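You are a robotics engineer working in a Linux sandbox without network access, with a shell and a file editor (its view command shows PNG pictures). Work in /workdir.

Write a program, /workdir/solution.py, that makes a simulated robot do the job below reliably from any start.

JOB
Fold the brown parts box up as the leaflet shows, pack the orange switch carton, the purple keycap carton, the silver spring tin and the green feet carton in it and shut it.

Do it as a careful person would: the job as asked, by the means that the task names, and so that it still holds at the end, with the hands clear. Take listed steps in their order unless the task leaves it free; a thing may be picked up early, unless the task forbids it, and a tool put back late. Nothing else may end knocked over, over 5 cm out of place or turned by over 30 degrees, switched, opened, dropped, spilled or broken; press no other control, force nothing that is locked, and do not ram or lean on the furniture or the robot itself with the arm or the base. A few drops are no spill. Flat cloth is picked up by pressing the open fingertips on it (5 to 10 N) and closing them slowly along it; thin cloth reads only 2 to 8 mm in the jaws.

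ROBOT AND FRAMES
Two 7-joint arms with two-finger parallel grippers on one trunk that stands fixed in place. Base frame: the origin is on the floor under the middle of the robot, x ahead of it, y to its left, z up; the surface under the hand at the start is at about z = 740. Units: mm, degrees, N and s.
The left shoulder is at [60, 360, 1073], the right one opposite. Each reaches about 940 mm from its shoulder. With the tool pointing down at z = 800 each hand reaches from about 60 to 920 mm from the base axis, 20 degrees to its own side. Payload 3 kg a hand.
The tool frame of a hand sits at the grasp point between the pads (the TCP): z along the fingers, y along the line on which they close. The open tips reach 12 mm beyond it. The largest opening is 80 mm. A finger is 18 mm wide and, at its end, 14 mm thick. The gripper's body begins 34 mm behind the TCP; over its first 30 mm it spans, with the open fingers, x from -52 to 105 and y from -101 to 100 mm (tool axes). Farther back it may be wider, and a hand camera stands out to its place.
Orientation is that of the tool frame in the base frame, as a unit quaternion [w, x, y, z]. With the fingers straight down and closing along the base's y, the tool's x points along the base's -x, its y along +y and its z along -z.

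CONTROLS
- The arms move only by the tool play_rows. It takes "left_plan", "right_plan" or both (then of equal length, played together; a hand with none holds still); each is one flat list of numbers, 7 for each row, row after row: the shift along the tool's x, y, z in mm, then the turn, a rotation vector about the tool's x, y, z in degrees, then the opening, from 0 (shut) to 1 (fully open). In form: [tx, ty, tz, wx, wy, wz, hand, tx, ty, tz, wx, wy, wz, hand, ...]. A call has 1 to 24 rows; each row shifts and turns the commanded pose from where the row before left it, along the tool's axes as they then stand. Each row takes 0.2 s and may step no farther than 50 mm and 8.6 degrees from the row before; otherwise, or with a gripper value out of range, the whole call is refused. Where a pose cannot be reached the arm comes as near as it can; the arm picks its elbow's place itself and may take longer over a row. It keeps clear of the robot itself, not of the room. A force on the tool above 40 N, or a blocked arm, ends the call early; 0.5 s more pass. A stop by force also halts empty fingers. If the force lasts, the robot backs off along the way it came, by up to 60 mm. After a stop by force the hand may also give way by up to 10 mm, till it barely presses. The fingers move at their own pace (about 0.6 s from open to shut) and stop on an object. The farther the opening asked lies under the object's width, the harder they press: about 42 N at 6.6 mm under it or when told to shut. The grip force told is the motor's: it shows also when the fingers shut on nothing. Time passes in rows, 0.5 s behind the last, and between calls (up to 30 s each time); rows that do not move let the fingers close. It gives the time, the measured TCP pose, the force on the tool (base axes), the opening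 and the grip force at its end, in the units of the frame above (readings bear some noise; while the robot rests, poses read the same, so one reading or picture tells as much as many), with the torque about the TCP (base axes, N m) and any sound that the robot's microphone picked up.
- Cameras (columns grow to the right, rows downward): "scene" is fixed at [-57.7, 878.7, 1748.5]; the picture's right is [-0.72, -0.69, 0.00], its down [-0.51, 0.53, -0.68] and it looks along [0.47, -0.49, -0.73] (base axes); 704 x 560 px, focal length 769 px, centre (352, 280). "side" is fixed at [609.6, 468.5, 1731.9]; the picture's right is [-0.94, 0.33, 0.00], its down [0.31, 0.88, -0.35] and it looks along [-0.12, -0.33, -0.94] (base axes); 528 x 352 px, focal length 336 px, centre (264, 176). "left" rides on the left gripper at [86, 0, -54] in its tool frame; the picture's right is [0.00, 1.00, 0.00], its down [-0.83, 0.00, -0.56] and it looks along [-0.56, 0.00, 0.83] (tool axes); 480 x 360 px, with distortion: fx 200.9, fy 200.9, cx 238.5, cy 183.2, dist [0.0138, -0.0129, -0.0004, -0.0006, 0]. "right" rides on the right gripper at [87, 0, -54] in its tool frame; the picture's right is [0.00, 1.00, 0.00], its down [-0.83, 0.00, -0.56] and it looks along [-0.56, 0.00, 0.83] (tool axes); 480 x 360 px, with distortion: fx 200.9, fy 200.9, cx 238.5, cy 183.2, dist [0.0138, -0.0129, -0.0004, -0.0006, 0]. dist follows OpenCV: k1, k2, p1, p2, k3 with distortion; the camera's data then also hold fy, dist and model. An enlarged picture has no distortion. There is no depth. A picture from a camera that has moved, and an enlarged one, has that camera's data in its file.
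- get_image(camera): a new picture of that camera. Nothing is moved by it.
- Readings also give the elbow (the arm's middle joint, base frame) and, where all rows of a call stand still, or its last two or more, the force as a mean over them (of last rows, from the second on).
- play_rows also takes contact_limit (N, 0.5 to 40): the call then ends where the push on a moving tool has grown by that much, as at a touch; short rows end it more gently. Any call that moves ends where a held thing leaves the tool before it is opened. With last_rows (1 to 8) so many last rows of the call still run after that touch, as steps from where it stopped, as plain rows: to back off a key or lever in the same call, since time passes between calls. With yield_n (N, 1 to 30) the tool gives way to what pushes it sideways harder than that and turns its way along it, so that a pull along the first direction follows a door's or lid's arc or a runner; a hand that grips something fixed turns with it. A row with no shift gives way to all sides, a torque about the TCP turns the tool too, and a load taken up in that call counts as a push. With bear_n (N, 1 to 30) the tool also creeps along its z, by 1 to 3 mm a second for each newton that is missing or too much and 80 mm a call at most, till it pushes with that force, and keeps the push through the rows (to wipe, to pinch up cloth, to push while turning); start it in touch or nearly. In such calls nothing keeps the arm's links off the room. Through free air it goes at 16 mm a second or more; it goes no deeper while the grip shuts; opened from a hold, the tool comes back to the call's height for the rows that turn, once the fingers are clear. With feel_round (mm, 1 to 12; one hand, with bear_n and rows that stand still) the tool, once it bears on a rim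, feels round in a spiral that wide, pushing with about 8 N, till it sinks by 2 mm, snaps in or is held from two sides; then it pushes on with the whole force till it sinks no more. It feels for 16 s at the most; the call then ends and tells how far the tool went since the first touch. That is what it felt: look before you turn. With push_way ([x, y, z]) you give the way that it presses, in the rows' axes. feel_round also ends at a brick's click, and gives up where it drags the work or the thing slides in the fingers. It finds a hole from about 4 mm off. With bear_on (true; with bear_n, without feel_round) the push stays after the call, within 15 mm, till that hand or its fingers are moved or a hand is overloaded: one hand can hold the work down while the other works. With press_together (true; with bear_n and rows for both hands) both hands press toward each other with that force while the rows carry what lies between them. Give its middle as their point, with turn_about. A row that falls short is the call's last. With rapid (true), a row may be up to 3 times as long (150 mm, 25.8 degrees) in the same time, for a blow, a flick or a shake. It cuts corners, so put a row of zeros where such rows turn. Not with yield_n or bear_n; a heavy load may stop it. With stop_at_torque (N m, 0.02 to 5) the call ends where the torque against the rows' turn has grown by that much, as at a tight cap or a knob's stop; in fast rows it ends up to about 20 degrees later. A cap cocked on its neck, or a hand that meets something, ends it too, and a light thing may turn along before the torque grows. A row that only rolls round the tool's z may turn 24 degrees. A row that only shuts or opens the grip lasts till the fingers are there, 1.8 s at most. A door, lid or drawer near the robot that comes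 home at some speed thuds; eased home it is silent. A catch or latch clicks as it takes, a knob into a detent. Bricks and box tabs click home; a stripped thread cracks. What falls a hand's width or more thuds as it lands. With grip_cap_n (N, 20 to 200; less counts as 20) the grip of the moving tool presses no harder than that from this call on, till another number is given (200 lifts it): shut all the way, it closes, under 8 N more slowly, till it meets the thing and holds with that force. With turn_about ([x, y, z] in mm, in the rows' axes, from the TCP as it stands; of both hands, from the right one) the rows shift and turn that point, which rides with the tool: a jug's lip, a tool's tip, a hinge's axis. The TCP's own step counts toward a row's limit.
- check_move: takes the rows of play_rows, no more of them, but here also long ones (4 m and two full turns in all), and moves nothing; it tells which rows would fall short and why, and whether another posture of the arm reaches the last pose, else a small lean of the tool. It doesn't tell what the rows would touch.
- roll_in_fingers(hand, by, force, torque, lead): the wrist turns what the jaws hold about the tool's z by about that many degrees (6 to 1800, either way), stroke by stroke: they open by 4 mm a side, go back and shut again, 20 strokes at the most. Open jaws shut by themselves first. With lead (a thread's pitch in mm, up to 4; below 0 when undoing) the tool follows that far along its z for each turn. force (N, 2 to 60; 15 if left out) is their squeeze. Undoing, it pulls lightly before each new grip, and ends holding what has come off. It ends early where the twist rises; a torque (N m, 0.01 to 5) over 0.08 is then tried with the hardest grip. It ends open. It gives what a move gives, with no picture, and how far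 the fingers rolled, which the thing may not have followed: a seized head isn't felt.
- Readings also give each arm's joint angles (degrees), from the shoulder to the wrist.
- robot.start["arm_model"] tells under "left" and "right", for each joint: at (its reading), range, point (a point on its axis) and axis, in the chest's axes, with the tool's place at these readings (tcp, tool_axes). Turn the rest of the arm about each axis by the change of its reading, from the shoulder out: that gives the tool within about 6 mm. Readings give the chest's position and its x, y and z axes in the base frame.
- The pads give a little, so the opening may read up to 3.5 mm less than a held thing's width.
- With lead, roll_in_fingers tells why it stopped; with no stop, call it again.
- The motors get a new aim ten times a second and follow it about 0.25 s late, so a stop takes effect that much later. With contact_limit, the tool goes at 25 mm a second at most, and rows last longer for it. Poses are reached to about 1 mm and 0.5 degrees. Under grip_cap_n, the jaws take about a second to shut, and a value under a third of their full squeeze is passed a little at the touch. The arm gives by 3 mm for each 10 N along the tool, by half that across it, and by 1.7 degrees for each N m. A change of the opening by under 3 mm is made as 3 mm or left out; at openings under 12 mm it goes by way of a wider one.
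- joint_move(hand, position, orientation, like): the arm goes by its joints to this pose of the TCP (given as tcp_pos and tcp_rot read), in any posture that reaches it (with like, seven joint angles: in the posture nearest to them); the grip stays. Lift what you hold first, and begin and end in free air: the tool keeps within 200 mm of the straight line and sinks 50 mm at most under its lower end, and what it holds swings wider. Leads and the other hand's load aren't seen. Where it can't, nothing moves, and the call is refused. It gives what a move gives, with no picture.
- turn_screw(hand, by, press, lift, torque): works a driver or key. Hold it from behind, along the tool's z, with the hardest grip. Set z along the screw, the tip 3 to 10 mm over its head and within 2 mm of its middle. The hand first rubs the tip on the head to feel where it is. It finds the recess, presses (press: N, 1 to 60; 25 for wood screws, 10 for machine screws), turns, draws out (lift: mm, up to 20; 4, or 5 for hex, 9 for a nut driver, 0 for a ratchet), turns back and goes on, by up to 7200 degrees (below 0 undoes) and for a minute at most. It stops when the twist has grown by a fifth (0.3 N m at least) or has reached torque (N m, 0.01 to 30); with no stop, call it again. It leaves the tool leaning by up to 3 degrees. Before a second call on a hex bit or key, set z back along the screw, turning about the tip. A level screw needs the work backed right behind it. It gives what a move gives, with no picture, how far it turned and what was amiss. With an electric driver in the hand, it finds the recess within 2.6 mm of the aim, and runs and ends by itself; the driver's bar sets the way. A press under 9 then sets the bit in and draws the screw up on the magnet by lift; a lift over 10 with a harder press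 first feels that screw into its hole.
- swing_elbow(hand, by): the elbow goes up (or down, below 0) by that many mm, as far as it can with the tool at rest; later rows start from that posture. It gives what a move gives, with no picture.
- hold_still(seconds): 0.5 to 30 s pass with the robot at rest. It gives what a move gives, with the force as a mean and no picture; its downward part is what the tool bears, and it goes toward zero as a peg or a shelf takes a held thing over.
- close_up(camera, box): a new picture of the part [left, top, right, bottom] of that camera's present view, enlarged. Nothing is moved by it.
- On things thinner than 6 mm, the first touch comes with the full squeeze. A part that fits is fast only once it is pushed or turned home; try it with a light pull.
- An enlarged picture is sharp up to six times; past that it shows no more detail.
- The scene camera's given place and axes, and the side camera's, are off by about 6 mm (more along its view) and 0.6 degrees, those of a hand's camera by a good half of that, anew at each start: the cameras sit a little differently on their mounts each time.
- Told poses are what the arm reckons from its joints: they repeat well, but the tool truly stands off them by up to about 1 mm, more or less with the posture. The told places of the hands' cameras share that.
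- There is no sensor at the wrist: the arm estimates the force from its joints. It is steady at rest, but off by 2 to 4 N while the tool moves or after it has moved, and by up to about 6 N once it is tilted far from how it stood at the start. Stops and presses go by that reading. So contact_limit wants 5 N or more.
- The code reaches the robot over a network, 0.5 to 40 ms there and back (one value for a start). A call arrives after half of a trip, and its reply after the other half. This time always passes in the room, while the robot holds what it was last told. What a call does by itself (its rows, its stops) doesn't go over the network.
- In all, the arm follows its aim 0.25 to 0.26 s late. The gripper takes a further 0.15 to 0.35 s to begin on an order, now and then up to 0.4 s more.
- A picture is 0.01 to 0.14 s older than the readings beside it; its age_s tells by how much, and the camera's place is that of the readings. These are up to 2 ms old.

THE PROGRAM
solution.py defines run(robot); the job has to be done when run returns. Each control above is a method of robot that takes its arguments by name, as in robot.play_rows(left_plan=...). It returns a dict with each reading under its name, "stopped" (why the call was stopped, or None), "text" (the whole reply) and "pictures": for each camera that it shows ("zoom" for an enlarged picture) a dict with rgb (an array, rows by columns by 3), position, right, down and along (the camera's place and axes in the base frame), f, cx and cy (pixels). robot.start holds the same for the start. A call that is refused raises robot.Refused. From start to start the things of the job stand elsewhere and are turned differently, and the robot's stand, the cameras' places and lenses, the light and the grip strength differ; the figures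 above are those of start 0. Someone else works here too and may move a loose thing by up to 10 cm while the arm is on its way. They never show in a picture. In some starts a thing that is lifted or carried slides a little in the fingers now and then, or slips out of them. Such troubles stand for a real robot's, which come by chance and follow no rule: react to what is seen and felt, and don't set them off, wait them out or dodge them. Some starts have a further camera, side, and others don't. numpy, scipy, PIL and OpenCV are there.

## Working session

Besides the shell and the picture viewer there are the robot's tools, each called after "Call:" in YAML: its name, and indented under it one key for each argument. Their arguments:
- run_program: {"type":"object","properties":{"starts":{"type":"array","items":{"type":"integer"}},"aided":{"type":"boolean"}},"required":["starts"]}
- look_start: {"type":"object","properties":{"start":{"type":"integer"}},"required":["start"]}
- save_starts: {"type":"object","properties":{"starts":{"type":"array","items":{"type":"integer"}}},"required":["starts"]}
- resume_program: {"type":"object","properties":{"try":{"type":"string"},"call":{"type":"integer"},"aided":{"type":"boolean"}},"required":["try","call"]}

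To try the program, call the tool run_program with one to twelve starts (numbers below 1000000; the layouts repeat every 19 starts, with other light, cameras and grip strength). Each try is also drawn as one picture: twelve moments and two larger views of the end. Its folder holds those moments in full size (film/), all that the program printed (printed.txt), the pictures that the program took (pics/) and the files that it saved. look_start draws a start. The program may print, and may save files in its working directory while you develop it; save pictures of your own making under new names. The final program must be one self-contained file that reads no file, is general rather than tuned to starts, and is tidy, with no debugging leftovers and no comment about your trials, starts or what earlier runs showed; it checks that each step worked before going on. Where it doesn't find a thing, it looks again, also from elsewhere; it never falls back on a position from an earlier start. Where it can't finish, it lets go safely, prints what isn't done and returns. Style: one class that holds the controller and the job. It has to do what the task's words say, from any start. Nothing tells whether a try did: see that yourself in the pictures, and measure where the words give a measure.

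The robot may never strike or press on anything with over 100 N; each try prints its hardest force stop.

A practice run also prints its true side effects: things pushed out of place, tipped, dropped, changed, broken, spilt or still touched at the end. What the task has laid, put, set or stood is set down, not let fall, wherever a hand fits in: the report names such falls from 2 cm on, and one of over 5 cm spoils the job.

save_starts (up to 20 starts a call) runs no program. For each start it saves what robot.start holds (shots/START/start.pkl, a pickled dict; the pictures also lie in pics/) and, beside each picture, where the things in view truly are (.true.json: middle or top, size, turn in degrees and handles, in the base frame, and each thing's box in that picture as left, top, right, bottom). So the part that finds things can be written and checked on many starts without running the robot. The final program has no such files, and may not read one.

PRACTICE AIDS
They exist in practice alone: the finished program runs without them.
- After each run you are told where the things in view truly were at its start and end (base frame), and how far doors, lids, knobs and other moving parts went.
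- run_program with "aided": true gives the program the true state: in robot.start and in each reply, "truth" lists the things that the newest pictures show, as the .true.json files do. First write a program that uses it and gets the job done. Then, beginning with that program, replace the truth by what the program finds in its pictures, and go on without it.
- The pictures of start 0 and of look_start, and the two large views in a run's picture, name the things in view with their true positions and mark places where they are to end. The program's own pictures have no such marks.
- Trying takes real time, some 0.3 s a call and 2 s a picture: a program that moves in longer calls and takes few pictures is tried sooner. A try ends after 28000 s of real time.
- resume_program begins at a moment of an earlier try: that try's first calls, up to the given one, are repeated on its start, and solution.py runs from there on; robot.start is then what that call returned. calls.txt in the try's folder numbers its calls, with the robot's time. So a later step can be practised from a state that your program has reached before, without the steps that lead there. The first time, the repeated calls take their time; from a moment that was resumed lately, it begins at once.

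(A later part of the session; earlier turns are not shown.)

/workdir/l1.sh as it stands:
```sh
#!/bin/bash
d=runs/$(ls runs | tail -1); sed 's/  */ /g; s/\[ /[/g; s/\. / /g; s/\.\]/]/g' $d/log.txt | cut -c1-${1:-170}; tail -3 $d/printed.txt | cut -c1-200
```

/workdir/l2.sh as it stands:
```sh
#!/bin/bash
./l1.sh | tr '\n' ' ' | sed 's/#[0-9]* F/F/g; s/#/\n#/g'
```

```bash
cd /workdir; ./l2.sh
```

```text
#1 r [50 -56.2 10 ] lag [0.1 0.5 -0.7] 26.0 fw=88.7 wt=76.7 iw=90.0 tab -43.96 5.74 F [0.5 1.8 -1.8] 1.1 
#2 r [50 -63.2 10 ] lag [-0.5 1.1 0.8] 26.6 fw=88.9 wt=76.7 iw=92.4 tab -45.91 5.21 F [-1.3 6 -1.6] 1.9 
#3 r [50 -63.2 1 ] lag [-0.8 1.7 6.1] 26.0 fw=88.9 wt=76.7 iw=92.4 tab -45.91 5.21 F [2.4 4.4 10.7] 0.9 
#4 r [50 -63.2 1 ] lag [-1.1 2.7 6.4] 15.4 fw=89.2 wt=72.8 iw=99.3 tab -48.51 5.12 F [0.3 5.7 9 ] 15.2 
#5 r [50 -63.2 -4 ] lag [-1.1 2.6 11.3] 15.4 fw=89.2 wt=72.7 iw=99.6 tab -48.68 5.11 F [4.8 2.7 20 ] 14.9 
#6 r [50 -64 -4] lag [-1.2 3.2 11.3] 15.4 fw=89.2 wt=72.6 iw=99.8 tab -48.77 5.11 F [5 1.6 20.8] 14.2 
#7 r [50 -64.8 -4 ] lag [-1.2 3.9 11.4] 15.1 fw=89.9 wt=71.3 iw=101.3 tab -48.94 5.07 F [6.1 5.5 19 ] 13.6 
#8 r [50 -65.6 -3.9] lag [-1.3 4.6 11.5] 15.1 fw=90.5 wt=70.1 iw=102.6 tab -49.03 5.06 F [6.3 3.8 19.1] 13.3 
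#9 r [50 -66.4 -3.9] lag [-1.3 5.2 11.4] 15.1 fw=90.5 wt=70.0 iw=103.0 tab -49.29 5.05 F [5.6 6.3 17.8] 14.0 
#10 r [50 -64.8 -4 ] lag [-1.5 3.2 11.6] 14.6 fw=89.4 wt=70.8 iw=103.3 tab -50.24 5.08 F [3.9 4.7 19.2] 11.0 
#11 r [50 -63.2 -4 ] lag [-1.6 1.9 11.6] 14.0 fw=89.4 wt=70.8 iw=103.4 tab -50.33 5.07 F [4.7 0.8 20.8] 9.0 
#12 r [50 -62.4 -4 ] lag [-1.8 1.4 11.6] 14.0 fw=89.4 wt=70.9 iw=103.3 tab -50.32 5.06 F [6.1 1 23 ] 6.2 
#13 r [50 -61.6 -4 ] lag [-1.9 0.8 11.6] 14.3 fw=89.4 wt=70.9 iw=103.2 tab -50.24 5.07 F [4.3 -0.3 21.9] 5.5 
#14 r [50 -60.8 -3.9] lag [-2 0.1 11.3] 14.3 fw=89.3 wt=71.2 iw=102.9 tab -50.24 5.05 F [5.4 -2.5 23.2] 5.7 
#15 r [50 -60 -3.9] lag [-2.2 -0.6 11.2] 14.3 fw=89.3 wt=71.1 iw=102.9 tab -50.16 5.07 F [6.7 -3.1 20.2] 5.5 
#16 r [50 -59.2 -3.8] lag [-2.3 -1.1 11.1] 14.3 fw=89.3 wt=71.1 iw=102.8 tab -50.07 5.08 F [5.8 -3.6 20.5] 5.9 
#17 r [50 -58.4 -3.7] lag [-2.5 -1.5 11 ] 14.3 fw=89.3 wt=71.2 iw=102.6 tab -49.98 5.08 F [5.4 -6 21 ] 6.1 
```

```bash
cd /workdir; ls; wc -l src/*.py; cat src/a_head.py src/b_motion.py
```

```text
__pycache__
b.sh
dev
dry.py
ed.py
geo.py
l1.sh
l2.sh
lg.sh
m.sh
pics
r.sh
runs
shots
solution.py
src
st.py
st.sh
start0
t.py
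tmp
tools_montage.py
topview.py
tr.py
v_tmp.py
vt.py
zm.py
  151 src/a_head.py
  153 src/b_motion.py
  254 src/c_vision.py
  122 src/d_watch.py
  346 src/e_fold.py
   67 src/f_pack.py
   90 src/g_shut.py
 1183 total
"""Fold the brown parts box, pack the four parts in it and shut it.

The hand cameras find the box by fitting a jointed model of the blank to its outline. The same fit
tells after each step how far each panel stands, so a step is repeated until it is seen to be done.

Box frame: origin on the table under the middle of the floor, X along the long wall, Y toward the lid.
A pose is (TCP position, tool axes as columns, opening in mm). Lengths are in mm, angles in degrees.
"""
import itertools
from collections import namedtuple
from functools import partial

import cv2
import numpy as np
from scipy.ndimage import gaussian_filter
from scipy.spatial.transform import Rotation

X, Y, Z = np.eye(3)
TABLE = 740.0
CARD = 3.0
HANDS = {'left': 1, 'right': -1}
TIP = 12.0
OPEN = 80.0


def vec(*values):
    return np.array(values, float)


def other(hand):
    return 'right' if hand == 'left' else 'left'


def circle(angle):
    return vec(np.cos(np.radians(angle)), np.sin(np.radians(angle)))


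def heading(azimuth):
    return vec(*circle(azimuth), 0)


def wrap(angle, middle=0):
    return (angle - middle + 180) % 360 + middle - 180


def rot(axis, angle=1.0):
    return cv2.Rodrigues(np.radians(angle) * np.asarray(axis, float))[0]


def rotvec(R):
    return np.degrees(Rotation.from_matrix(R).as_rotvec())


def tool(camera, toward=0, lean=0):
    """Fingers down, the camera at the azimuth `camera`, the body leaning to the azimuth `toward`."""
    return rot(heading(toward + 90), lean) @ rot(Z, camera) @ np.diag([1.0, -1, -1])


def tip(point, R, opening, x=0.0, y=0.0):
    """The pose that puts the spot (x, y) of the fingertips' plane at `point`."""
    return np.asarray(point, float) - R @ vec(x, y, TIP), R, opening


def pad(point, R, opening, finger):
    """The pose that puts the pad's end of the finger at the azimuth `finger` at `point`."""
    return tip(point, R, opening, y=np.sign(R[:, 1] @ heading(finger)) * opening / 2)


def against(point, normal, R):
    """The pose in which the shut fingertips touch the card at `point` from the side `normal`."""
    corners = np.array([(x, y, 0) for x in (-8.5, 8.5) for y in (-13, 13)]) @ R.T
    return tip(point + normal * (CARD / 2 - 0.4 - (corners @ normal).min()), R, 0)


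def shifted(pose, by, opening=None):
    return pose[0] + by, pose[1], pose[2] if opening is None else opening


def prism(outline, bottom, top):
    return np.array([(x, y, z) for z in (bottom, top) for x, y in outline], float)


def block(xs, ys, zs):
    return np.array(list(itertools.product(xs, ys, zs)), float)


def blank():
    """For each panel: its parent, a point of its crease, the azimuth it points to, its corners."""
    def strip(x0, y0, x1, y1):
        return [(-x0, y0), (x0, y0), (x1, y1), (-x1, y1)]

    panels = {
        'floor': (None, (0, 0), 0, strip(96.5, -61.5, 96.5, 61.5)),
        'front wall': ('floor', (0, -61.5), 270, strip(96.5, -61.5, 96.5, -110.8)),
        'wall top': ('front wall', (0, -110.8), 270, strip(93, -110.8, 93, -117.5)),
        'inner wall': ('wall top', (0, -117.5), 270, strip(93.3, -117.5, 91, -163)),
        'back wall': ('floor', (0, 61.5), 90, strip(96.5, 61.5, 96.5, 110.5)),
        'lid': ('back wall', (0, 110.5), 90, strip(92, 110.5, 92, 223.5)),
        'lid flap': ('lid', (0, 223.5), 90, strip(87.6, 223.5, 76, 264.2))}
    for side, s in (('left', -1), ('right', 1)):
        half = {
            'side': ('floor', (96.5, 0), 90 - 90 * s, [(96.5, -58), (145.4, -58), (145.4, 58), (96.5, 58)]),
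            'tab': ('inner wall', (53, -163), 270, [(36, -163), (70, -163), (69, -165.8), (37, -165.8)]),
            'front ear': (f'{side} side', (121, -58), 270,
                          [(98.5, -58), (143.7, -58), (143.7, -97.5), (133.5, -116.8), (98.5, -116.8)]),
            'back ear': (f'{side} side', (121, 58), 90,
                         [(98.5, 58), (143.7, 58), (143.7, 95), (133.8, 114), (98.5, 114)]),
            'lid wing': ('lid', (92, 167), 90 - 90 * s,
                         [(92, 115.8), (106.5, 123), (119, 137), (133, 161), (133, 201.2), (92, 217.2)])}
        for name, (parent, (x, y), azimuth, outline) in half.items():
            panels[f'{side} {name}'] = parent, (s * x, y), azimuth, [(s * x, y) for x, y in outline]
    return {name: (parent, vec(*crease, CARD / 2), azimuth, prism(outline, 0, CARD))
            for name, (parent, crease, azimuth, outline) in panels.items()}


def gripper(opening):
    """The blocks that enclose a hand, in its tool frame."""
    fingers = [block((-x, x), (s * opening / 2, s * (opening / 2 + y)), z)
               for s in (-1, 1) for x, y, z in ((9, 14, (-6, TIP)), (11, 26, (-34, -6)))]
    return fingers + [block((-21, 21), (-101, 101), (-112, -34))]


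PANELS = blank()
CREASES = [name for name in PANELS if name != 'floor' and 'tab' not in name]
LOCKED = {'front wall': 89.5, 'wall top': 80, 'inner wall': 99, 'left side': 89, 'right side': 89,
          'left front ear': 89.5, 'right front ear': 89.5}

# size: along the tool's x, between the fingers, height; hues: the colour's range; place and turn: in the box
Part = namedtuple('Part', 'size hues place turn')
PARTS = {'orange switch carton': Part((76, 38, 20), (3, 26), (0, 25), 180),
         'purple keycap carton': Part((40, 62, 19), (248, 300), (0, -21), 270),
         'silver spring tin': Part((42, 42, 18), None, (63.5, -2), 0),
         'green feet carton': Part((36, 44, 18), (110, 165), (-63, 0), 180)}


def top_face(name, x, y, yaw, level=TABLE + CARD):
    """The corners of a part's top, which is well lit wherever the part lies."""
    (length, width, height), hues, *_ = PARTS[name]
    if hues:
        corners = block((-length / 2, length / 2), (-width / 2, width / 2), [0])
    else:
        corners = np.array([width / 2 * heading(azimuth) for azimuth in range(0, 360, 20)])
    return corners @ rot(Z, yaw).T + vec(x, y, level + height)


class Setback(Exception):
    """A step did not go as planned and may be tried again."""


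class Impasse(Exception):
    """The job cannot be finished."""


class BoxPacker:
    def __init__(self, robot):
        self.robot = robot
        self.readings = dict(robot.start)
        self.aim = {hand: self.measured(hand) for hand in HANDS}
        self.clicks = 0
        self.mount = {hand: np.zeros(6) for hand in HANDS}
        self.white = {}
        self.edge = self.leaflet = self.tray = self.tray_middle = None
        self.tried = []
        self.untouched = True
        self.box = None
        self.angle = dict.fromkeys(CREASES, 0.0)
        self.locked = ()
        self.packed = set()

    # ---------------------------------------------------------------- moving

    def call(self, control, **arguments):
        try:
            reply = getattr(self.robot, control)(**arguments)
        except self.robot.Refused as why:
            raise Setback(f'{control} was refused: {why}') from None
        self.readings.update(reply)
        self.clicks += str(reply.get('heard')).count('click')
        return reply

    def wait(self, seconds):
        self.call('hold_still', seconds=seconds)

    def measured(self, hand):
        w, *xyz = self.readings[f'{hand}_tcp_rot']
        return (vec(*self.readings[f'{hand}_tcp_pos']), Rotation.from_quat([*xyz, w]).as_matrix(),
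                float(np.clip(self.readings[f'{hand}_gripper_width'], 0, OPEN)))

    def width(self, hand):
        return self.measured(hand)[2]

    def lag(self, hand):
        """How far the hand stands off its aim, in box axes: the arm gives to what pushes it."""
        return rot(Z, -self.box[2]) @ (self.measured(hand)[0] - self.aim[hand][0])

    def force(self, hand):
        return rot(Z, -self.box[2]) @ vec(*self.readings[f'{hand}_wrist_force'])

    def resync(self, hand):
        self.aim[hand] = *self.measured(hand)[:2], self.aim[hand][2]

    def at(self, point, box=None):
        x, y, yaw = self.box if box is None else box
        return vec(x, y, TABLE) + np.asarray(point, float) @ rot(Z, yaw).T

    def to_base(self, pose, box=None):
        return self.at(pose[0], box), rot(Z, (self.box if box is None else box)[2]) @ pose[1], pose[2]

    def to_box(self, pose):
        back = rot(Z, -self.box[2])
        return back @ (pose[0] - self.at((0, 0, 0))), back @ pose[1], pose[2]

    def play(self, ways, step=45.0, may_lose=False, **options):
        """Take each hand through its base-frame poses, in rows of at most `step`."""
        stations = {}
        for hand, way in ways.items():
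            stations[hand] = []
            for (p, R, _), (q, S, opening) in zip([self.aim[hand], *way], way):
                turn = rotvec(R.T @ S)
                n = int(max(np.linalg.norm(q - p) / step, np.linalg.norm(turn) / 8.3, 1e-3) + 0.9999)
                stations[hand] += [(p + (q - p) * k / n, R @ rot(turn, k / n), opening) for k in range(1, n + 1)]
        total = max(map(len, stations.values()))
        done = 0
        while done < total:
            plans = {}
            for hand, way in stations.items():
                plans[f'{hand}_plan'] = plan = []
                for k in range(done, min(done + 24, total)):
                    p, R, _ = self.aim[hand]
                    q, S, opening = self.aim[hand] = way[min(k, len(way) - 1)]
                    plan += [float(v) for v in (*(q - p) @ R, *rotvec(R.T @ S), opening / OPEN)]
            reply = self.call('play_rows', **plans, **options)
            trouble = reply['stopped'] or next((f'{key} {reply[key]}' for key in reply if 'out of reach' in key), None)
            if not trouble:
                done += 24
                continue
            for hand in ways:
                self.resync(hand)
            if not (may_lose and 'left the tool' in trouble):
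                raise Setback(trouble)
            done += next(int(word) for word in trouble.split() if word.isdigit())

    def move(self, hand, poses, step=45.0, **options):
        """Take one hand through box-frame poses."""
        self.play({hand: [self.to_base(pose) for pose in poses]}, step, **options)

    def nudge(self, hand, by=(0, 0, 0), opening=None, step=45.0, **options):
        self.play({hand: [shifted(self.aim[hand], vec(*by), opening)]}, step, **options)

    @staticmethod
    def bearing(hand, point):
        """The distance and the azimuth of a point from the hand's shoulder."""
        x, y = point[0] - 60, point[1] - 360 * HANDS[hand]
        return np.hypot(x, y), np.degrees(np.arctan2(y, x))

    def wrist(self, hand, pose):
        """A base-frame pose as the camera's azimuth, the lean and the wrist's roll from its mid-range."""
        point, R, _ = pose
        axis = np.cross(-Z, R[:, 2])
        lean = axis / max(np.linalg.norm(axis), 1e-9) * np.degrees(np.arccos(np.clip(-R[2, 2], -1, 1)))
        x, y, _ = rot(-lean) @ R[:, 0]
        middle = self.bearing(hand, point - 310 * R[:, 2])[1] + 180 - 45 * HANDS[hand]
        azimuth = wrap(np.degrees(np.arctan2(y, x)), middle)
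        return azimuth, lean, azimuth - middle

    def route(self, hand, pose, height):
        """Poses that rise to `height` and cross over to above a base-frame pose, rolling the way the wrist can."""
        here = self.aim[hand]
        a, b = (vec(*p[:2], max(p[2], TABLE + height)) for p in (here[0], pose[0]))
        (azimuth0, lean0, _), (azimuth1, lean1, _) = self.wrist(hand, here), self.wrist(hand, pose)
        turn = abs(azimuth1 - azimuth0) + np.linalg.norm(lean1 - lean0)
        rows = int(max(np.linalg.norm(b - a) / 44, turn / 8)) + 1
        way = [(a, here[1], here[2])] if a[2] > here[0][2] + 1 else []
        for t in np.linspace(0, 1, rows + 1)[1:]:
            R = rot(lean0 + (lean1 - lean0) * t) @ tool(azimuth0 + (azimuth1 - azimuth0) * t)
            way.append((a + (b - a) * t, R, pose[2]))
        return way

    def travel(self, goals, height=88):
        """Take hands that stand in free air over base-frame poses."""
        for hand in goals:
            if np.linalg.norm(self.measured(hand)[0] - self.aim[hand][0]) > 2.5:
                self.resync(hand)
        self.play({hand: self.route(hand, pose, height) for hand, pose in goals.items()})

    def hover(self, hand, pose, height=88):
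        """Go over a box-frame pose."""
        self.travel({hand: self.to_base(pose)}, height)

    def rise(self, hand, height=88):
        self.nudge(hand, Z * max(0, TABLE + height - self.aim[hand][0][2]))

    def settle(self, hand):
        """Bring the arm back to its plain posture, elbow up, where the hand stands."""
        point, R, opening = self.aim[hand]
        side = HANDS[hand]
        swing = -side * self.bearing(hand, point - 310 * R[:, 2])[1]
        roll = side * self.wrist(hand, self.aim[hand])[2] - 45
        *xyz, w = Rotation.from_matrix(R).as_quat().tolist()
        reply = self.call('joint_move', hand=hand, position=point.tolist(), orientation=[w, *xyz],
                          like=[float(swing), 10, 0, 115, 0, 60, float(roll)])
        if reply['stopped']:
            self.resync(hand)
            raise Setback(reply['stopped'])
```

```bash
cd /workdir; cat src/d_watch.py
```

```text
    # ---------------------------------------------------------------- keeping track of the box

    def lookout(self, hand, middle=None, camera=90, toward=90, lean=15, offset=(0, 190)):
        """A pose high on the hand's own side from which its camera sees the box; given for the left hand."""
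        side = HANDS[hand]
        x, y = np.clip(self.at((0, 45, 0))[:2] if middle is None else middle, (420, 60), (620, 330))
        return vec(x + offset[0], y + side * offset[1], TABLE + 230), tool(side * camera, side * toward, lean), OPEN

    def look(self, **how):
        self.travel({hand: self.lookout(hand, **how) for hand in HANDS}, 130)
        return [self.photograph(hand) for hand in HANDS]

    def stand_aside(self, hand):
        self.travel({hand: self.lookout(hand, (450, 220), offset=(0, 370))}, 130)

    def survey(self):
        """Find the flat blank, and from it the errors of the cameras' mounts and the free part of the table."""
        for middle in ((520, 200), (520, 200), (460, 60), (600, 330), (600, 60), (460, 330)):
            views = self.look(middle=middle)
            self.box = self.search_box(views)
            for hand in HANDS:
                self.settle(hand)
            views = (self.look() + self.look(camera=180, toward=60, lean=25, offset=(-30, 140))
                     + self.look(camera=0, toward=130, lean=30, offset=(20, 140)))
            values, tally = self.fit(views, lambda values: self.panels(values, self.angle),
                                     [*self.box, *np.zeros(12)], [20, 20, 5, *[4, 4, 4, 0.5, 0.5, 0.5] * 2],
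                                     reaches=(14, 9, 6, 4, 3, 3), mounts=True)
            if (tally[:, 0] > 0.6 * tally[:, 1] + 20).all():
                self.box = values[:3]
                self.measure_table(views)
                return
            self.mount = {hand: np.zeros(6) for hand in HANDS}
        raise Impasse('the flat blank was not found')

    def measure_table(self, views):
        """Where the table's front edge is, and how near the leaflet and the tray come."""
        xs, ys = np.arange(150, 1000, 5), np.arange(-400, 520, 5)
        spots = block(xs, ys, [TABLE]).reshape(len(xs), len(ys), 3)
        taken, blue = np.zeros((2, *spots.shape[:2]), bool)
        for view in views:
            rgb = self.sample(view, view['rgb'], spots) / self.white[view['hand']]
            warmth = (rgb[..., 0] - rgb[..., 2]) / (rgb.sum(-1) + 0.05)
            own = cv2.dilate(self.silhouette(view, self.panels(self.box, self.angle)), np.ones((9, 9), np.uint8))
            seen = self.visible(view, spots) & (self.sample(view, own, spots) == 0)
            taken |= seen & ((np.abs(warmth) > 0.08) | (rgb.max(-1) < 0.35))
            blue |= seen & (warmth < -0.15) & (rgb[..., 2] > 0.2)
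        taken, blue = (cv2.morphologyEx(m.astype(np.uint8), cv2.MORPH_OPEN, np.ones((3, 3))) > 0 for m in (taken, blue))
        across = (taken & ~blue)[:, (ys > 40) & (ys < 400)].T
        self.edge = np.percentile([xs[row & (xs < 480)].max(initial=150) for row in across], 75)
        self.leaflet = np.percentile([xs[row & (xs > self.edge + 400)].min(initial=1000) for row in across], 15) - 25
        tray = spots[blue & (xs[:, None] > self.edge) & (xs[:, None] < self.leaflet) & (ys < 200)][:, :2]
        self.tray = tray[:, 1].max(initial=-100)
        self.tray_middle = np.median(tray, 0) if len(tray) else vec(520, -170)

    def read_box(self, views, unsure):
        """Fit the box with the `unsure` angles as expected and as searched for; keep the better fit if it is good."""
        self.box = self.fit_box(views, (15, 15, 6), (16, 10, 6, 3))[0]
        expected = dict(self.angle)
        fits = [(*self.fit_box(views, reaches=(5, 3, 3)), expected, -20)]
        for name in unsure:
            self.angle[name] = min(range(0, 121, 5), key=lambda a: self.mismatch(views, {name: a})
                                   + abs(a - expected[name]))
        fits.append((*self.fit_box(views, reaches=(5, 3, 3)), self.angle, 0))
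        box, refined, (found, sought), angle, _ = max(fits, key=lambda fit: 2 * fit[2][0] - fit[2][1] + fit[4])
        good = found > 0.7 * sought + 40
        self.box, self.angle = box, {**angle, **refined} if good else expected
        return good

    def inspect(self, worked=()):
        """Look at the box from both sides and update its place and its angles, above all those just worked on."""
        loose = [name for name in CREASES if name not in self.locked]
        for middle in (None, None, (520, 200), (460, 60), (600, 330)):
            try:
                views = self.look(middle=middle)
                for attempt, unsure in enumerate((worked, worked, loose)):
                    if attempt == 1:
                        self.box = self.search_box(views)
                    if self.read_box(views, [name for name in unsure if name in loose]):
                        for hand in HANDS:
                            self.settle(hand)
                        return
            except Setback as why:
                print(f'looking at the box: {why}')
                self.let_go()
        raise Impasse('the box was lost from sight')

    def approach(self, hand, pose, height=88):
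        """Go over a box-frame pose and, before a step first touches the box, make sure that it has not moved."""
        self.hover(hand, pose, height)
        if self.untouched:
            box, _, (found, sought) = self.fit_box([self.photograph(which) for which in HANDS], (2, 2, 0.7))
            if found < 0.4 * sought or np.linalg.norm(box - self.box) > 4.5:
                raise Setback('the box has moved')
            self.untouched = False

    def achieve(self, what, done, work, tries=4):
        """Repeat a step, which gives the panels it works on, until the box is seen to be as `done` asks."""
        for _ in range(tries):
            if done():
                return
            before, self.untouched = dict(self.angle), True
            try:
                work()
            except Setback as why:
                print(f'{what}: {why}')
                self.let_go()
            self.inspect([name for name in CREASES if self.angle[name] != before[name]])
        if not done():
            raise Impasse(f'could not {what}')

    def let_go(self):
        """Open the fingers where they are and lift both hands clear, the left one first."""
        for hand in HANDS:
            wide = min(OPEN, self.width(hand) + 14) if self.locked else OPEN
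            for by, opening in ((0, wide), (15, None), (70, None)):
                try:
                    if self.aim[hand][0][2] < TABLE + 225 or not by:
                        self.nudge(hand, by * Z, opening, step=10)
                except Setback as why:
                    print(f'while letting go: {why}')
            self.resync(hand)
```

```bash
cd /workdir; cat src/e_fold.py
```

```text
    # ---------------------------------------------------------------- holding and moving the box

    def strain(self, hand, pose):
        """How near a base-frame pose comes to the limits of the arm; over 0 it is hardly within them."""
        reach = np.linalg.norm(pose[0] - 310 * pose[1][:, 2] - vec(60, 360 * HANDS[hand], 1073))
        return max(reach - 780, 300 - reach, 3 * (abs(self.wrist(hand, pose)[2]) - 155))

    @staticmethod
    def pinning(x, y):
        """The pose in which the fingertips touch the flat card at (x, y), leaning away from its middle."""
        outward = 0 if x > 0 else 180
        return tip((x, y, CARD + 2.2), tool(outward, outward, 15), 48)

    def pin(self, hand, pose):
        self.approach(hand, pose)
        self.move(hand, [shifted(pose, 4 * Z)])
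        free = self.force(hand)[2]
        self.move(hand, [shifted(pose, -0.5 * Z)], 1)
        self.move(hand, [shifted(pose, -9 * Z)], 2)
        push = max(self.force(hand)[2] - free, 10)
        self.nudge(hand, -Z * np.clip(9 * (25 / push - 1), 0, 5), step=2)

    def unpin(self, hand, height=88):
        self.nudge(hand, (self.lag(hand)[2] + 5) * Z, step=3)
        self.rise(hand, height)

    @staticmethod
    def on_side(s, tilt, y=0, lean=0, camera=270):
        """The pose that pinches the side wall at s, which stands at the angle `tilt`."""
        out, up = 25 * circle(tilt)
        return tip((s * (96.5 + out), y, CARD / 2 + up), rot(Y, s * (90 - tilt)) @ tool(camera, 90, lean), 0)

    @staticmethod
    def on_front(camera=0):
        return tip((0, -58.2, 27), tool(camera), 0)

    def pinch(self, hand, pose, thickness=CARD, opening=48, press=0):
        """Come down along the fingers round a wall, grip it and press it down by `press`."""
        back = shifted(pose, -35 * pose[1][:, 2], opening)
        self.approach(hand, back)
        self.move(hand, [back, shifted(pose, 0, opening)], 25)
        self.move(hand, [pose])
        if not max(0.6, thickness - 4) < self.width(hand) < thickness + 4:
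            raise Setback('the fingers missed the card')
        if press:
            self.move(hand, [shifted(pose, -press * Z)], 1.5)

    def unpinch(self, hand, opening=40, press=0):
        if press:
            self.nudge(hand, press * Z)
        self.nudge(hand, opening=opening)
        self.nudge(hand, -40 * self.aim[hand][1][:, 2])
        self.rise(hand)

    def is_at(self, place):
        return np.abs(self.box[:2] - place[:2]).max() < 15 and abs(wrap(self.box[2] - place[2])) < 6

    def slide(self, place, grips, thickness):
        """Slide the box toward a place by the (hand, pose) that gets it farthest, clear of leaflet and tray."""
        middle = vec(0, 45, 0)
        a, b = self.at(middle), self.at(middle, place)
        stations = []
        for t in np.linspace(0, 1, 31):
            yaw = self.box[2] + t * wrap(place[2] - self.box[2])
            box = vec(*(a + (b - a) * t - rot(Z, yaw) @ middle)[:2], yaw)
            corners = np.vstack(self.panels(box, self.angle))
            dodge = vec(min(0, self.leaflet - corners[:, 0].max()), max(0, self.tray + 12 - corners[:, 1].min()), 0)
            stations.append(box + dodge * min(1, 6 * t))

        def within_reach(grip):
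            hand, pose = grip
            return list(itertools.takewhile(lambda box: self.strain(hand, self.to_base(pose, box)) < 0, stations))

        hand, pose = grip = max(grips, key=lambda grip: len(within_reach(grip)))
        way = within_reach(grip)
        if len(way) < 2:
            raise Impasse('the box is out of reach')
        self.stand_aside(other(hand))
        self.pinch(hand, pose, thickness)
        self.play({hand: [self.to_base(shifted(pose, 3 * Z), box) for box in way]}, 15)
        self.box = way[-1]
        self.unpinch(hand, press=-3)

    def slide_by_side(self, place):
        sides = [(name, s) for name, s in (('left', -1), ('right', 1)) if self.angle[f'{name} side'] > 60]
        self.slide(place, [(hand, self.on_side(s, self.angle[f'{name} side'], camera=camera))
                           for name, s in sides for hand in (name, other(name)) for camera in (270, 90)], CARD)

    def slide_by_front(self, place):
        self.slide(place, [(hand, self.on_front(camera)) for hand in ('right', 'left') for camera in (0, 180)], 10)

    # ---------------------------------------------------------------- folding

    def stand_up(self, names):
        """Raise and crease one of these flat panels, with the hands in the roles that give them most room."""
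        def room(role):
            name, worker, camera = role
            s, y, length = self.layout(name)
            edge = vec(s * (abs(PANELS[name][1][0]) + length), y, 0)
            outward = 90 - 90 * s
            work = [self.to_base(pose) for pose in (pad(edge + s * 45 * X, tool(camera), OPEN, outward),
                                                    tip(edge, tool(outward, outward, 15), 0),
                                                    tip((s * 75, y, 25), tool(outward, outward, 15), 0))]
            hold = [self.to_base(self.pinning(-s * x, y)) for x in (68, 30)]
            arms = [np.linspace((60, 360 * HANDS[hand]), (pose[0] - 310 * pose[1][:, 2])[:2], 20)
                    for hand, pose in ((worker, work[2]), (other(worker), hold[1]))]
            apart = np.linalg.norm(arms[0][:, None] - arms[1], axis=2).min()
            strain = max([self.strain(worker, pose) for pose in work] + [self.strain(other(worker), p) for p in hold])
            landing = self.at(edge + s * 20 * X)
            crowded = max(0, self.edge + 10 - landing[0], self.tray + 15 - landing[1], landing[0] + 60 - self.leaflet)
            return (apart - 10 * max(0, strain) - 0.1 * max(strain, -100) - 10 * crowded + 2 * self.angle[name]
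                    - 60 * self.tried.count(role[:2]) - 0.1 * abs(self.wrist(worker, work[0])[2]))

        name, worker, camera = max(itertools.product(names, HANDS, (270, 90)), key=room)
        self.tried.append((name, worker))
        s, y, length = self.layout(name)
        holder, flat = other(worker), self.angle[name] < 28
        self.hover(worker, tip((s * 230, y, 0), tool(camera if flat else 90 - 90 * s), OPEN), 130)
        if flat:
            self.pin(holder, self.pinning(-s * 68, y))
            self.angle[name] = 42
            self.lift_edge(worker, name, camera)
            self.unpin(holder, 30)
        self.pin(holder, self.pinning(-s * 30, min(y, 170)))
        self.angle[name] = 81 if 'side' in name else 90
        self.crease(worker, name)
        self.unpin(holder)

    @staticmethod
    def layout(name):
        """For a side or a wing: the sign of its X, the Y at which it is worked, and its length."""
        _, crease, _, corners = PANELS[name]
        return np.sign(crease[0]), 0 if 'side' in name else 182, 49.2 if 'side' in name else 40.7

    def lift_edge(self, hand, name, camera):
        """Press a pad against the edge of a flat panel and carry the edge up round its crease, twice."""
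        s, y, length = self.layout(name)
        outward, crease = 90 - 90 * s, vec(PANELS[name][1][0], y, 0)

        def at(out, up, lean=2.5, opening=OPEN):
            return pad(crease + vec(s * out, 0, up), tool(camera, outward, lean), opening, outward)

        def arc(radius, angles, **how):
            return [at(radius * circle(a)[0], table + radius * circle(a)[1], **how) for a in angles]

        self.hover(hand, at(length + 45, 0))
        self.move(hand, [at(length + 6, 15), at(length + 6, 5)])
        self.move(hand, [at(length + 6, -1.5)], 1)
        table = self.lag(hand)[2] - 1.5
        radius = length - 4.5
        self.move(hand, [at(length + 6, table - 1), at(radius, table - 1)], 1)
        radius -= np.clip(1.3 * (4.8 - s * self.lag(hand)[0]), 0, 4)
        self.move(hand, [at(radius, table + up) for up in (-1, -1, 1, 3)] + arc(radius, range(8, 41, 4)), 5)
        narrow = {'lean': 6, 'opening': 44}
        self.move(hand, [at(length + 7, 30)] + [at(length + 7, up, **narrow) for up in (30, 30, 8)], 8)
        radius = length - 5.5
        self.move(hand, [at(length + 6, table + 3, **narrow)], 3)
        for _ in range(4):
            self.move(hand, [at(radius, table + 3, **narrow)], 2)
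            if s * self.lag(hand)[0] > 1.2:
                break
            self.box[:2] = self.at(-2 * s * X)[:2]
        self.move(hand, arc(radius, range(8, 81, 4), **narrow), 3)
        self.wait(4)
        self.move(hand, arc(radius + 3, (70, 60, 50), **narrow) + [at(length + 5, 0.7 * length, **narrow)], 8)
        self.hover(hand, at(length + 70, 0, opening=0))

    def crease(self, hand, name):
        """Push a raised panel well past upright and hold it there, so that it springs back to upright."""
        s, y, length = self.layout(name)
        radius, peak = (37, 140) if 'side' in name else (31, 154)
        out, crease = s * X, vec(PANELS[name][1][0], y + 4, CARD / 2)
        R = tool(90 - 90 * s, 90 - 90 * s, 15)

        def swing(angles):
            return [against(crease + radius * (c * out + n * Z), n * out - c * Z, R) for c, n in map(circle, angles)]

        start = against(crease + (length + 2) * out + 0.4 * length * Z, out, R)
        self.hover(hand, shifted(start, 60 * out))
        self.move(hand, [shifted(start, 10 * out + 25 * Z), start])
        self.move(hand, swing(np.linspace(38, peak, 16)), 6)
        self.wait(7)
        self.move(hand, swing(np.linspace(peak, 75, 10)), 10)
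        self.rise(hand)

    def fold_ears(self, side):
        """Pinch each ear of a side and turn it in round its crease, while the other hand holds the other side."""
        s, holder = -HANDS[side], other(side)
        c, n = circle(83)
        up, inward = vec(s * c, 0, n), vec(-s * n, 0, c)

        def at(t, angle, opening=0, back=0):
            along = t * Y * circle(angle)[0] + inward * circle(angle)[1]
            R = np.column_stack([-along, np.cross(up, along), -up])
            return tip(vec(s * 96.5, t * 58, CARD / 2) + 39 * along + (32 + back) * up, R, opening)

        self.pinch(holder, self.on_side(-s, 77), press=3)
        for t, name in ((-1, f'{side} front ear'), (1, f'{side} back ear')):
            start = self.angle[name]
            if start < 65:
                self.pinch(side, at(t, start), opening=32)
                self.angle[name] = 85
                self.move(side, [at(t, a) for a in np.linspace(start, 145, 19)[1:]])
                self.wait(8)
                self.move(side, [at(t, a) for a in np.linspace(145, 85, 9)[1:]])
                self.unpinch(side, 28)
        self.unpinch(holder, press=3)

    def start_front_wall(self):
        """Tip the box over its front crease for a while, so that the front wall stands up a little after."""
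        pose = self.on_side(1, 88, lean=20)
        crease = PANELS['front wall'][1]
        way = [(crease + rot(X, a) @ (pose[0] - crease), rot(X, a) @ pose[1], 0) for a in np.linspace(0, 59, 13)]
        self.pinch('right', pose)
        self.angle['front wall'] = 30
        self.move('right', way[1:], 20)
        self.wait(8)
        self.move('right', way[-2::-1], 20)
        self.unpinch('right')

    @staticmethod
    def astride(y, z, opening, lean=0):
        """The pose with a finger on each side of the front wall and the inner pad's end at (y, z)."""
        return pad((50, y, z), tool(0, 270, lean), opening, 90)

    def rolling(self, total, off=0, wall=None, opening=None):
        """The pose in which a pad bears on the inner wall when the three front creases add up to `total`."""
        def way(angle):
            return circle(180 - angle)

        wall = wall or np.interp(total, [28, 60, 100, 130, 150], [28, 48, 70, 84, 89])
        radius = np.interp(total, [28, 60, 100, 130, 160, 190, 215, 270], [26, 33, 36, 32, 31, 34, 39, 41])
        lean, normal = np.interp(total, [190, 250], [25, 0]), -way(total + 90)
        y, z = (vec(-61.5, 1.5) + 49.3 * way(wall) + 6.7 * way((wall + total) / 2) + radius * way(total)
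                + normal * (off + 1.5 + max(0, -13.5 * circle(lean) @ normal)))
        return self.astride(y, z, opening or (48 if total < 190 else min(48, (y + 65) / circle(lean)[0])), lean)

    def lock_front_wall(self):
        """Roll front wall, wall top and inner wall over the ears with one finger, then press the tabs home."""
        wall = max(self.angle['front wall'], 20)
        bent = int(np.clip(wall + self.angle['wall top'] + self.angle['inner wall'], 40, 240))
        if bent < 55:
            entry = [self.astride(y, 32, 48, 25) for y in (-180, -160)]
        else:
            entry = [self.rolling(bent, off, wall, 68) for off in (25, 12, 3)]
        self.pinch('left', self.on_side(-1, 88, y=10, lean=30), press=3)
        self.approach('right', entry[0], 88 if bent < 55 else 100)
        self.angle.update(LOCKED)
        self.clicks = 0
        self.move('right', entry, 45 if bent < 55 else 10)
        self.move('right', [self.rolling(total) for total in range(bent, 246, 5)], 5, may_lose=True)
        for spot in ((-40, 9, 26), (-43, 6, 22)):
            self.move('right', [self.astride(*spot)] * 4, 3, may_lose=True)
        self.press_tabs()
        if self.clicks:
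            self.locked = LOCKED
            self.nudge('right', (self.lag('right')[2] - 12) * Z, 26, 2, may_lose=True)
            self.move('right', [self.astride(-44, 14, 28)], 4, may_lose=True)
        else:
            self.move('right', [self.rolling(total, 12, opening=OPEN) for total in range(245, 184, -15)], 8,
                      may_lose=True)
        self.unpinch('left', press=3)
        self.hover('left', self.to_box(self.lookout('left')))
        self.rise('right')

    def press_tabs(self):
        """Squeeze the double wall upright, then bear on its top while the inner finger alone holds its foot out."""
        for depth in (0, 2, 4):
            self.move('right', [self.astride(-58, 4, 0)] * 4, 3, may_lose=True)
            middle = -58 + self.lag('right')[1]
            for out, z, opening in ((0, 3, 26), (0, 10, 26), (7, 10, 26), (7, 1 - depth, 26), (7, 1 - depth, 13),
                                    (7, -3 - depth, 13), (7, 10, 26)):
                if self.clicks:
                    return
                self.move('right', [tip((50, middle - out, z), tool(0), opening)] * 3, 3, may_lose=True)

    @staticmethod
    def on_lid(back, lid, along=113):
        """The point so far along the lid when back wall and lid are folded by these angles."""
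        return vec(0, *(vec(61.5, 1.5) + 49 * circle(back) + along * circle(back + lid)))

    def crease_flap(self):
        """Tip the box so that the flap is in the air, take it between the fingers and turn it over."""
        grip, nose = self.on_front(), vec(0, -63, 0)

        def tipped(t, point):
            return nose + rot(X, 50 * t) @ (point - nose) + 75 * min(1, 1.3 * t) * Z

        def carry(t):
            return tipped(t, grip[0]), rot(X, 50 * t) @ grip[1], 0

        def bite(t, lid, flap, opening=0, back=0, span=161):
            crease = tipped(t, vec(-45, 61.5, 1.5)) + span * vec(0, *circle(lid))
            return tip(crease + (24 + back) * vec(0, *circle(flap)), tool(180, 90, 90 - flap), opening)

        lid = 47.5 + self.angle['back wall'] + 0.7 * self.angle['lid']
        flap = 47 + sum(self.angle[name] for name in ('back wall', 'lid', 'lid flap'))
        self.stand_aside('left')
        self.pinch('right', grip, 10, 40)
        self.angle.update({'back wall': 11, 'lid': 7, 'lid flap': 60})
        self.move('right', [carry(t) for t in np.linspace(0, 1, 12)[1:]], 20)
        way = np.linspace(1, 0, 14)[1:]
        self.hover('left', bite(1, lid, flap, OPEN, 70, 162), 330)
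        self.move('left', [bite(1, lid, flap, OPEN, back, 162) for back in (70, 0)], 20)
        self.move('left', [bite(1, lid, flap, span=162)])
        if self.width('left') < 0.6:
            self.move('left', [bite(1, lid, flap, OPEN, back, 162) for back in (0, 0, 0, 70)])
            self.stand_aside('left')
            self.move('right', [carry(t) for t in way], 20)
            raise Setback('the fingers missed the flap')
        self.play({'right': [self.to_base(carry(t)) for t in way],
                   'left': [self.to_base(bite(t, 62 + (lid - 62) * t, 90 + (flap - 90) * t)) for t in way]}, 48)
        self.wait(4)
        self.move('left', [bite(0, a, np.interp(a, [8, 25], [115, 90])) for a in np.linspace(58, 8, 14)])
        self.wait(5)
        self.move('left', [bite(0, a, np.interp(a, [8, 16], [115, 80])) for a in np.linspace(9, 16, 6)])
        self.unpinch('left')
        self.unpinch('right')

    def fold(self):
        def standing(*names, least):
            return lambda: all(self.angle[name] > least for name in names)

        def bring(place, slide):
            self.achieve('slide the box into place', lambda: self.is_at(place), lambda: slide(place))

        sides = ['left side', 'right side']
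        place = vec(min(max(490, self.edge + 175), self.leaflet - 265), max(200, self.tray + 180), -90)
        self.achieve('raise a side', lambda: max(self.angle[name] for name in sides) > 70,
                     lambda: self.stand_up(sides), 6)
        for name in sides:
            bring(place, self.slide_by_side)
            self.achieve(f'raise the {name}', standing(name, least=70), lambda: self.stand_up([name]))
        for side in HANDS:
            bring(place, self.slide_by_side)
            self.achieve(f'fold the {side} ears in', standing(f'{side} front ear', f'{side} back ear', least=64),
                         lambda: self.fold_ears(side))
        self.achieve('start the front wall', standing('front wall', least=22), self.start_front_wall)
        bring(place, self.slide_by_side)
        self.achieve('lock the front wall', lambda: self.locked, self.lock_front_wall)
        for name in ('left lid wing', 'right lid wing'):
            bring(vec(max(455, self.edge + 85), max(180, self.tray + 175), -90), self.slide_by_front)
            self.achieve(f'raise the {name}', standing(name, least=84), lambda: self.stand_up([name]))
        bring(vec(max(500, self.edge + 140), max(150, self.tray + 135), -25), self.slide_by_front)
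        self.achieve('crease the flap', standing('lid flap', least=40), self.crease_flap)
```

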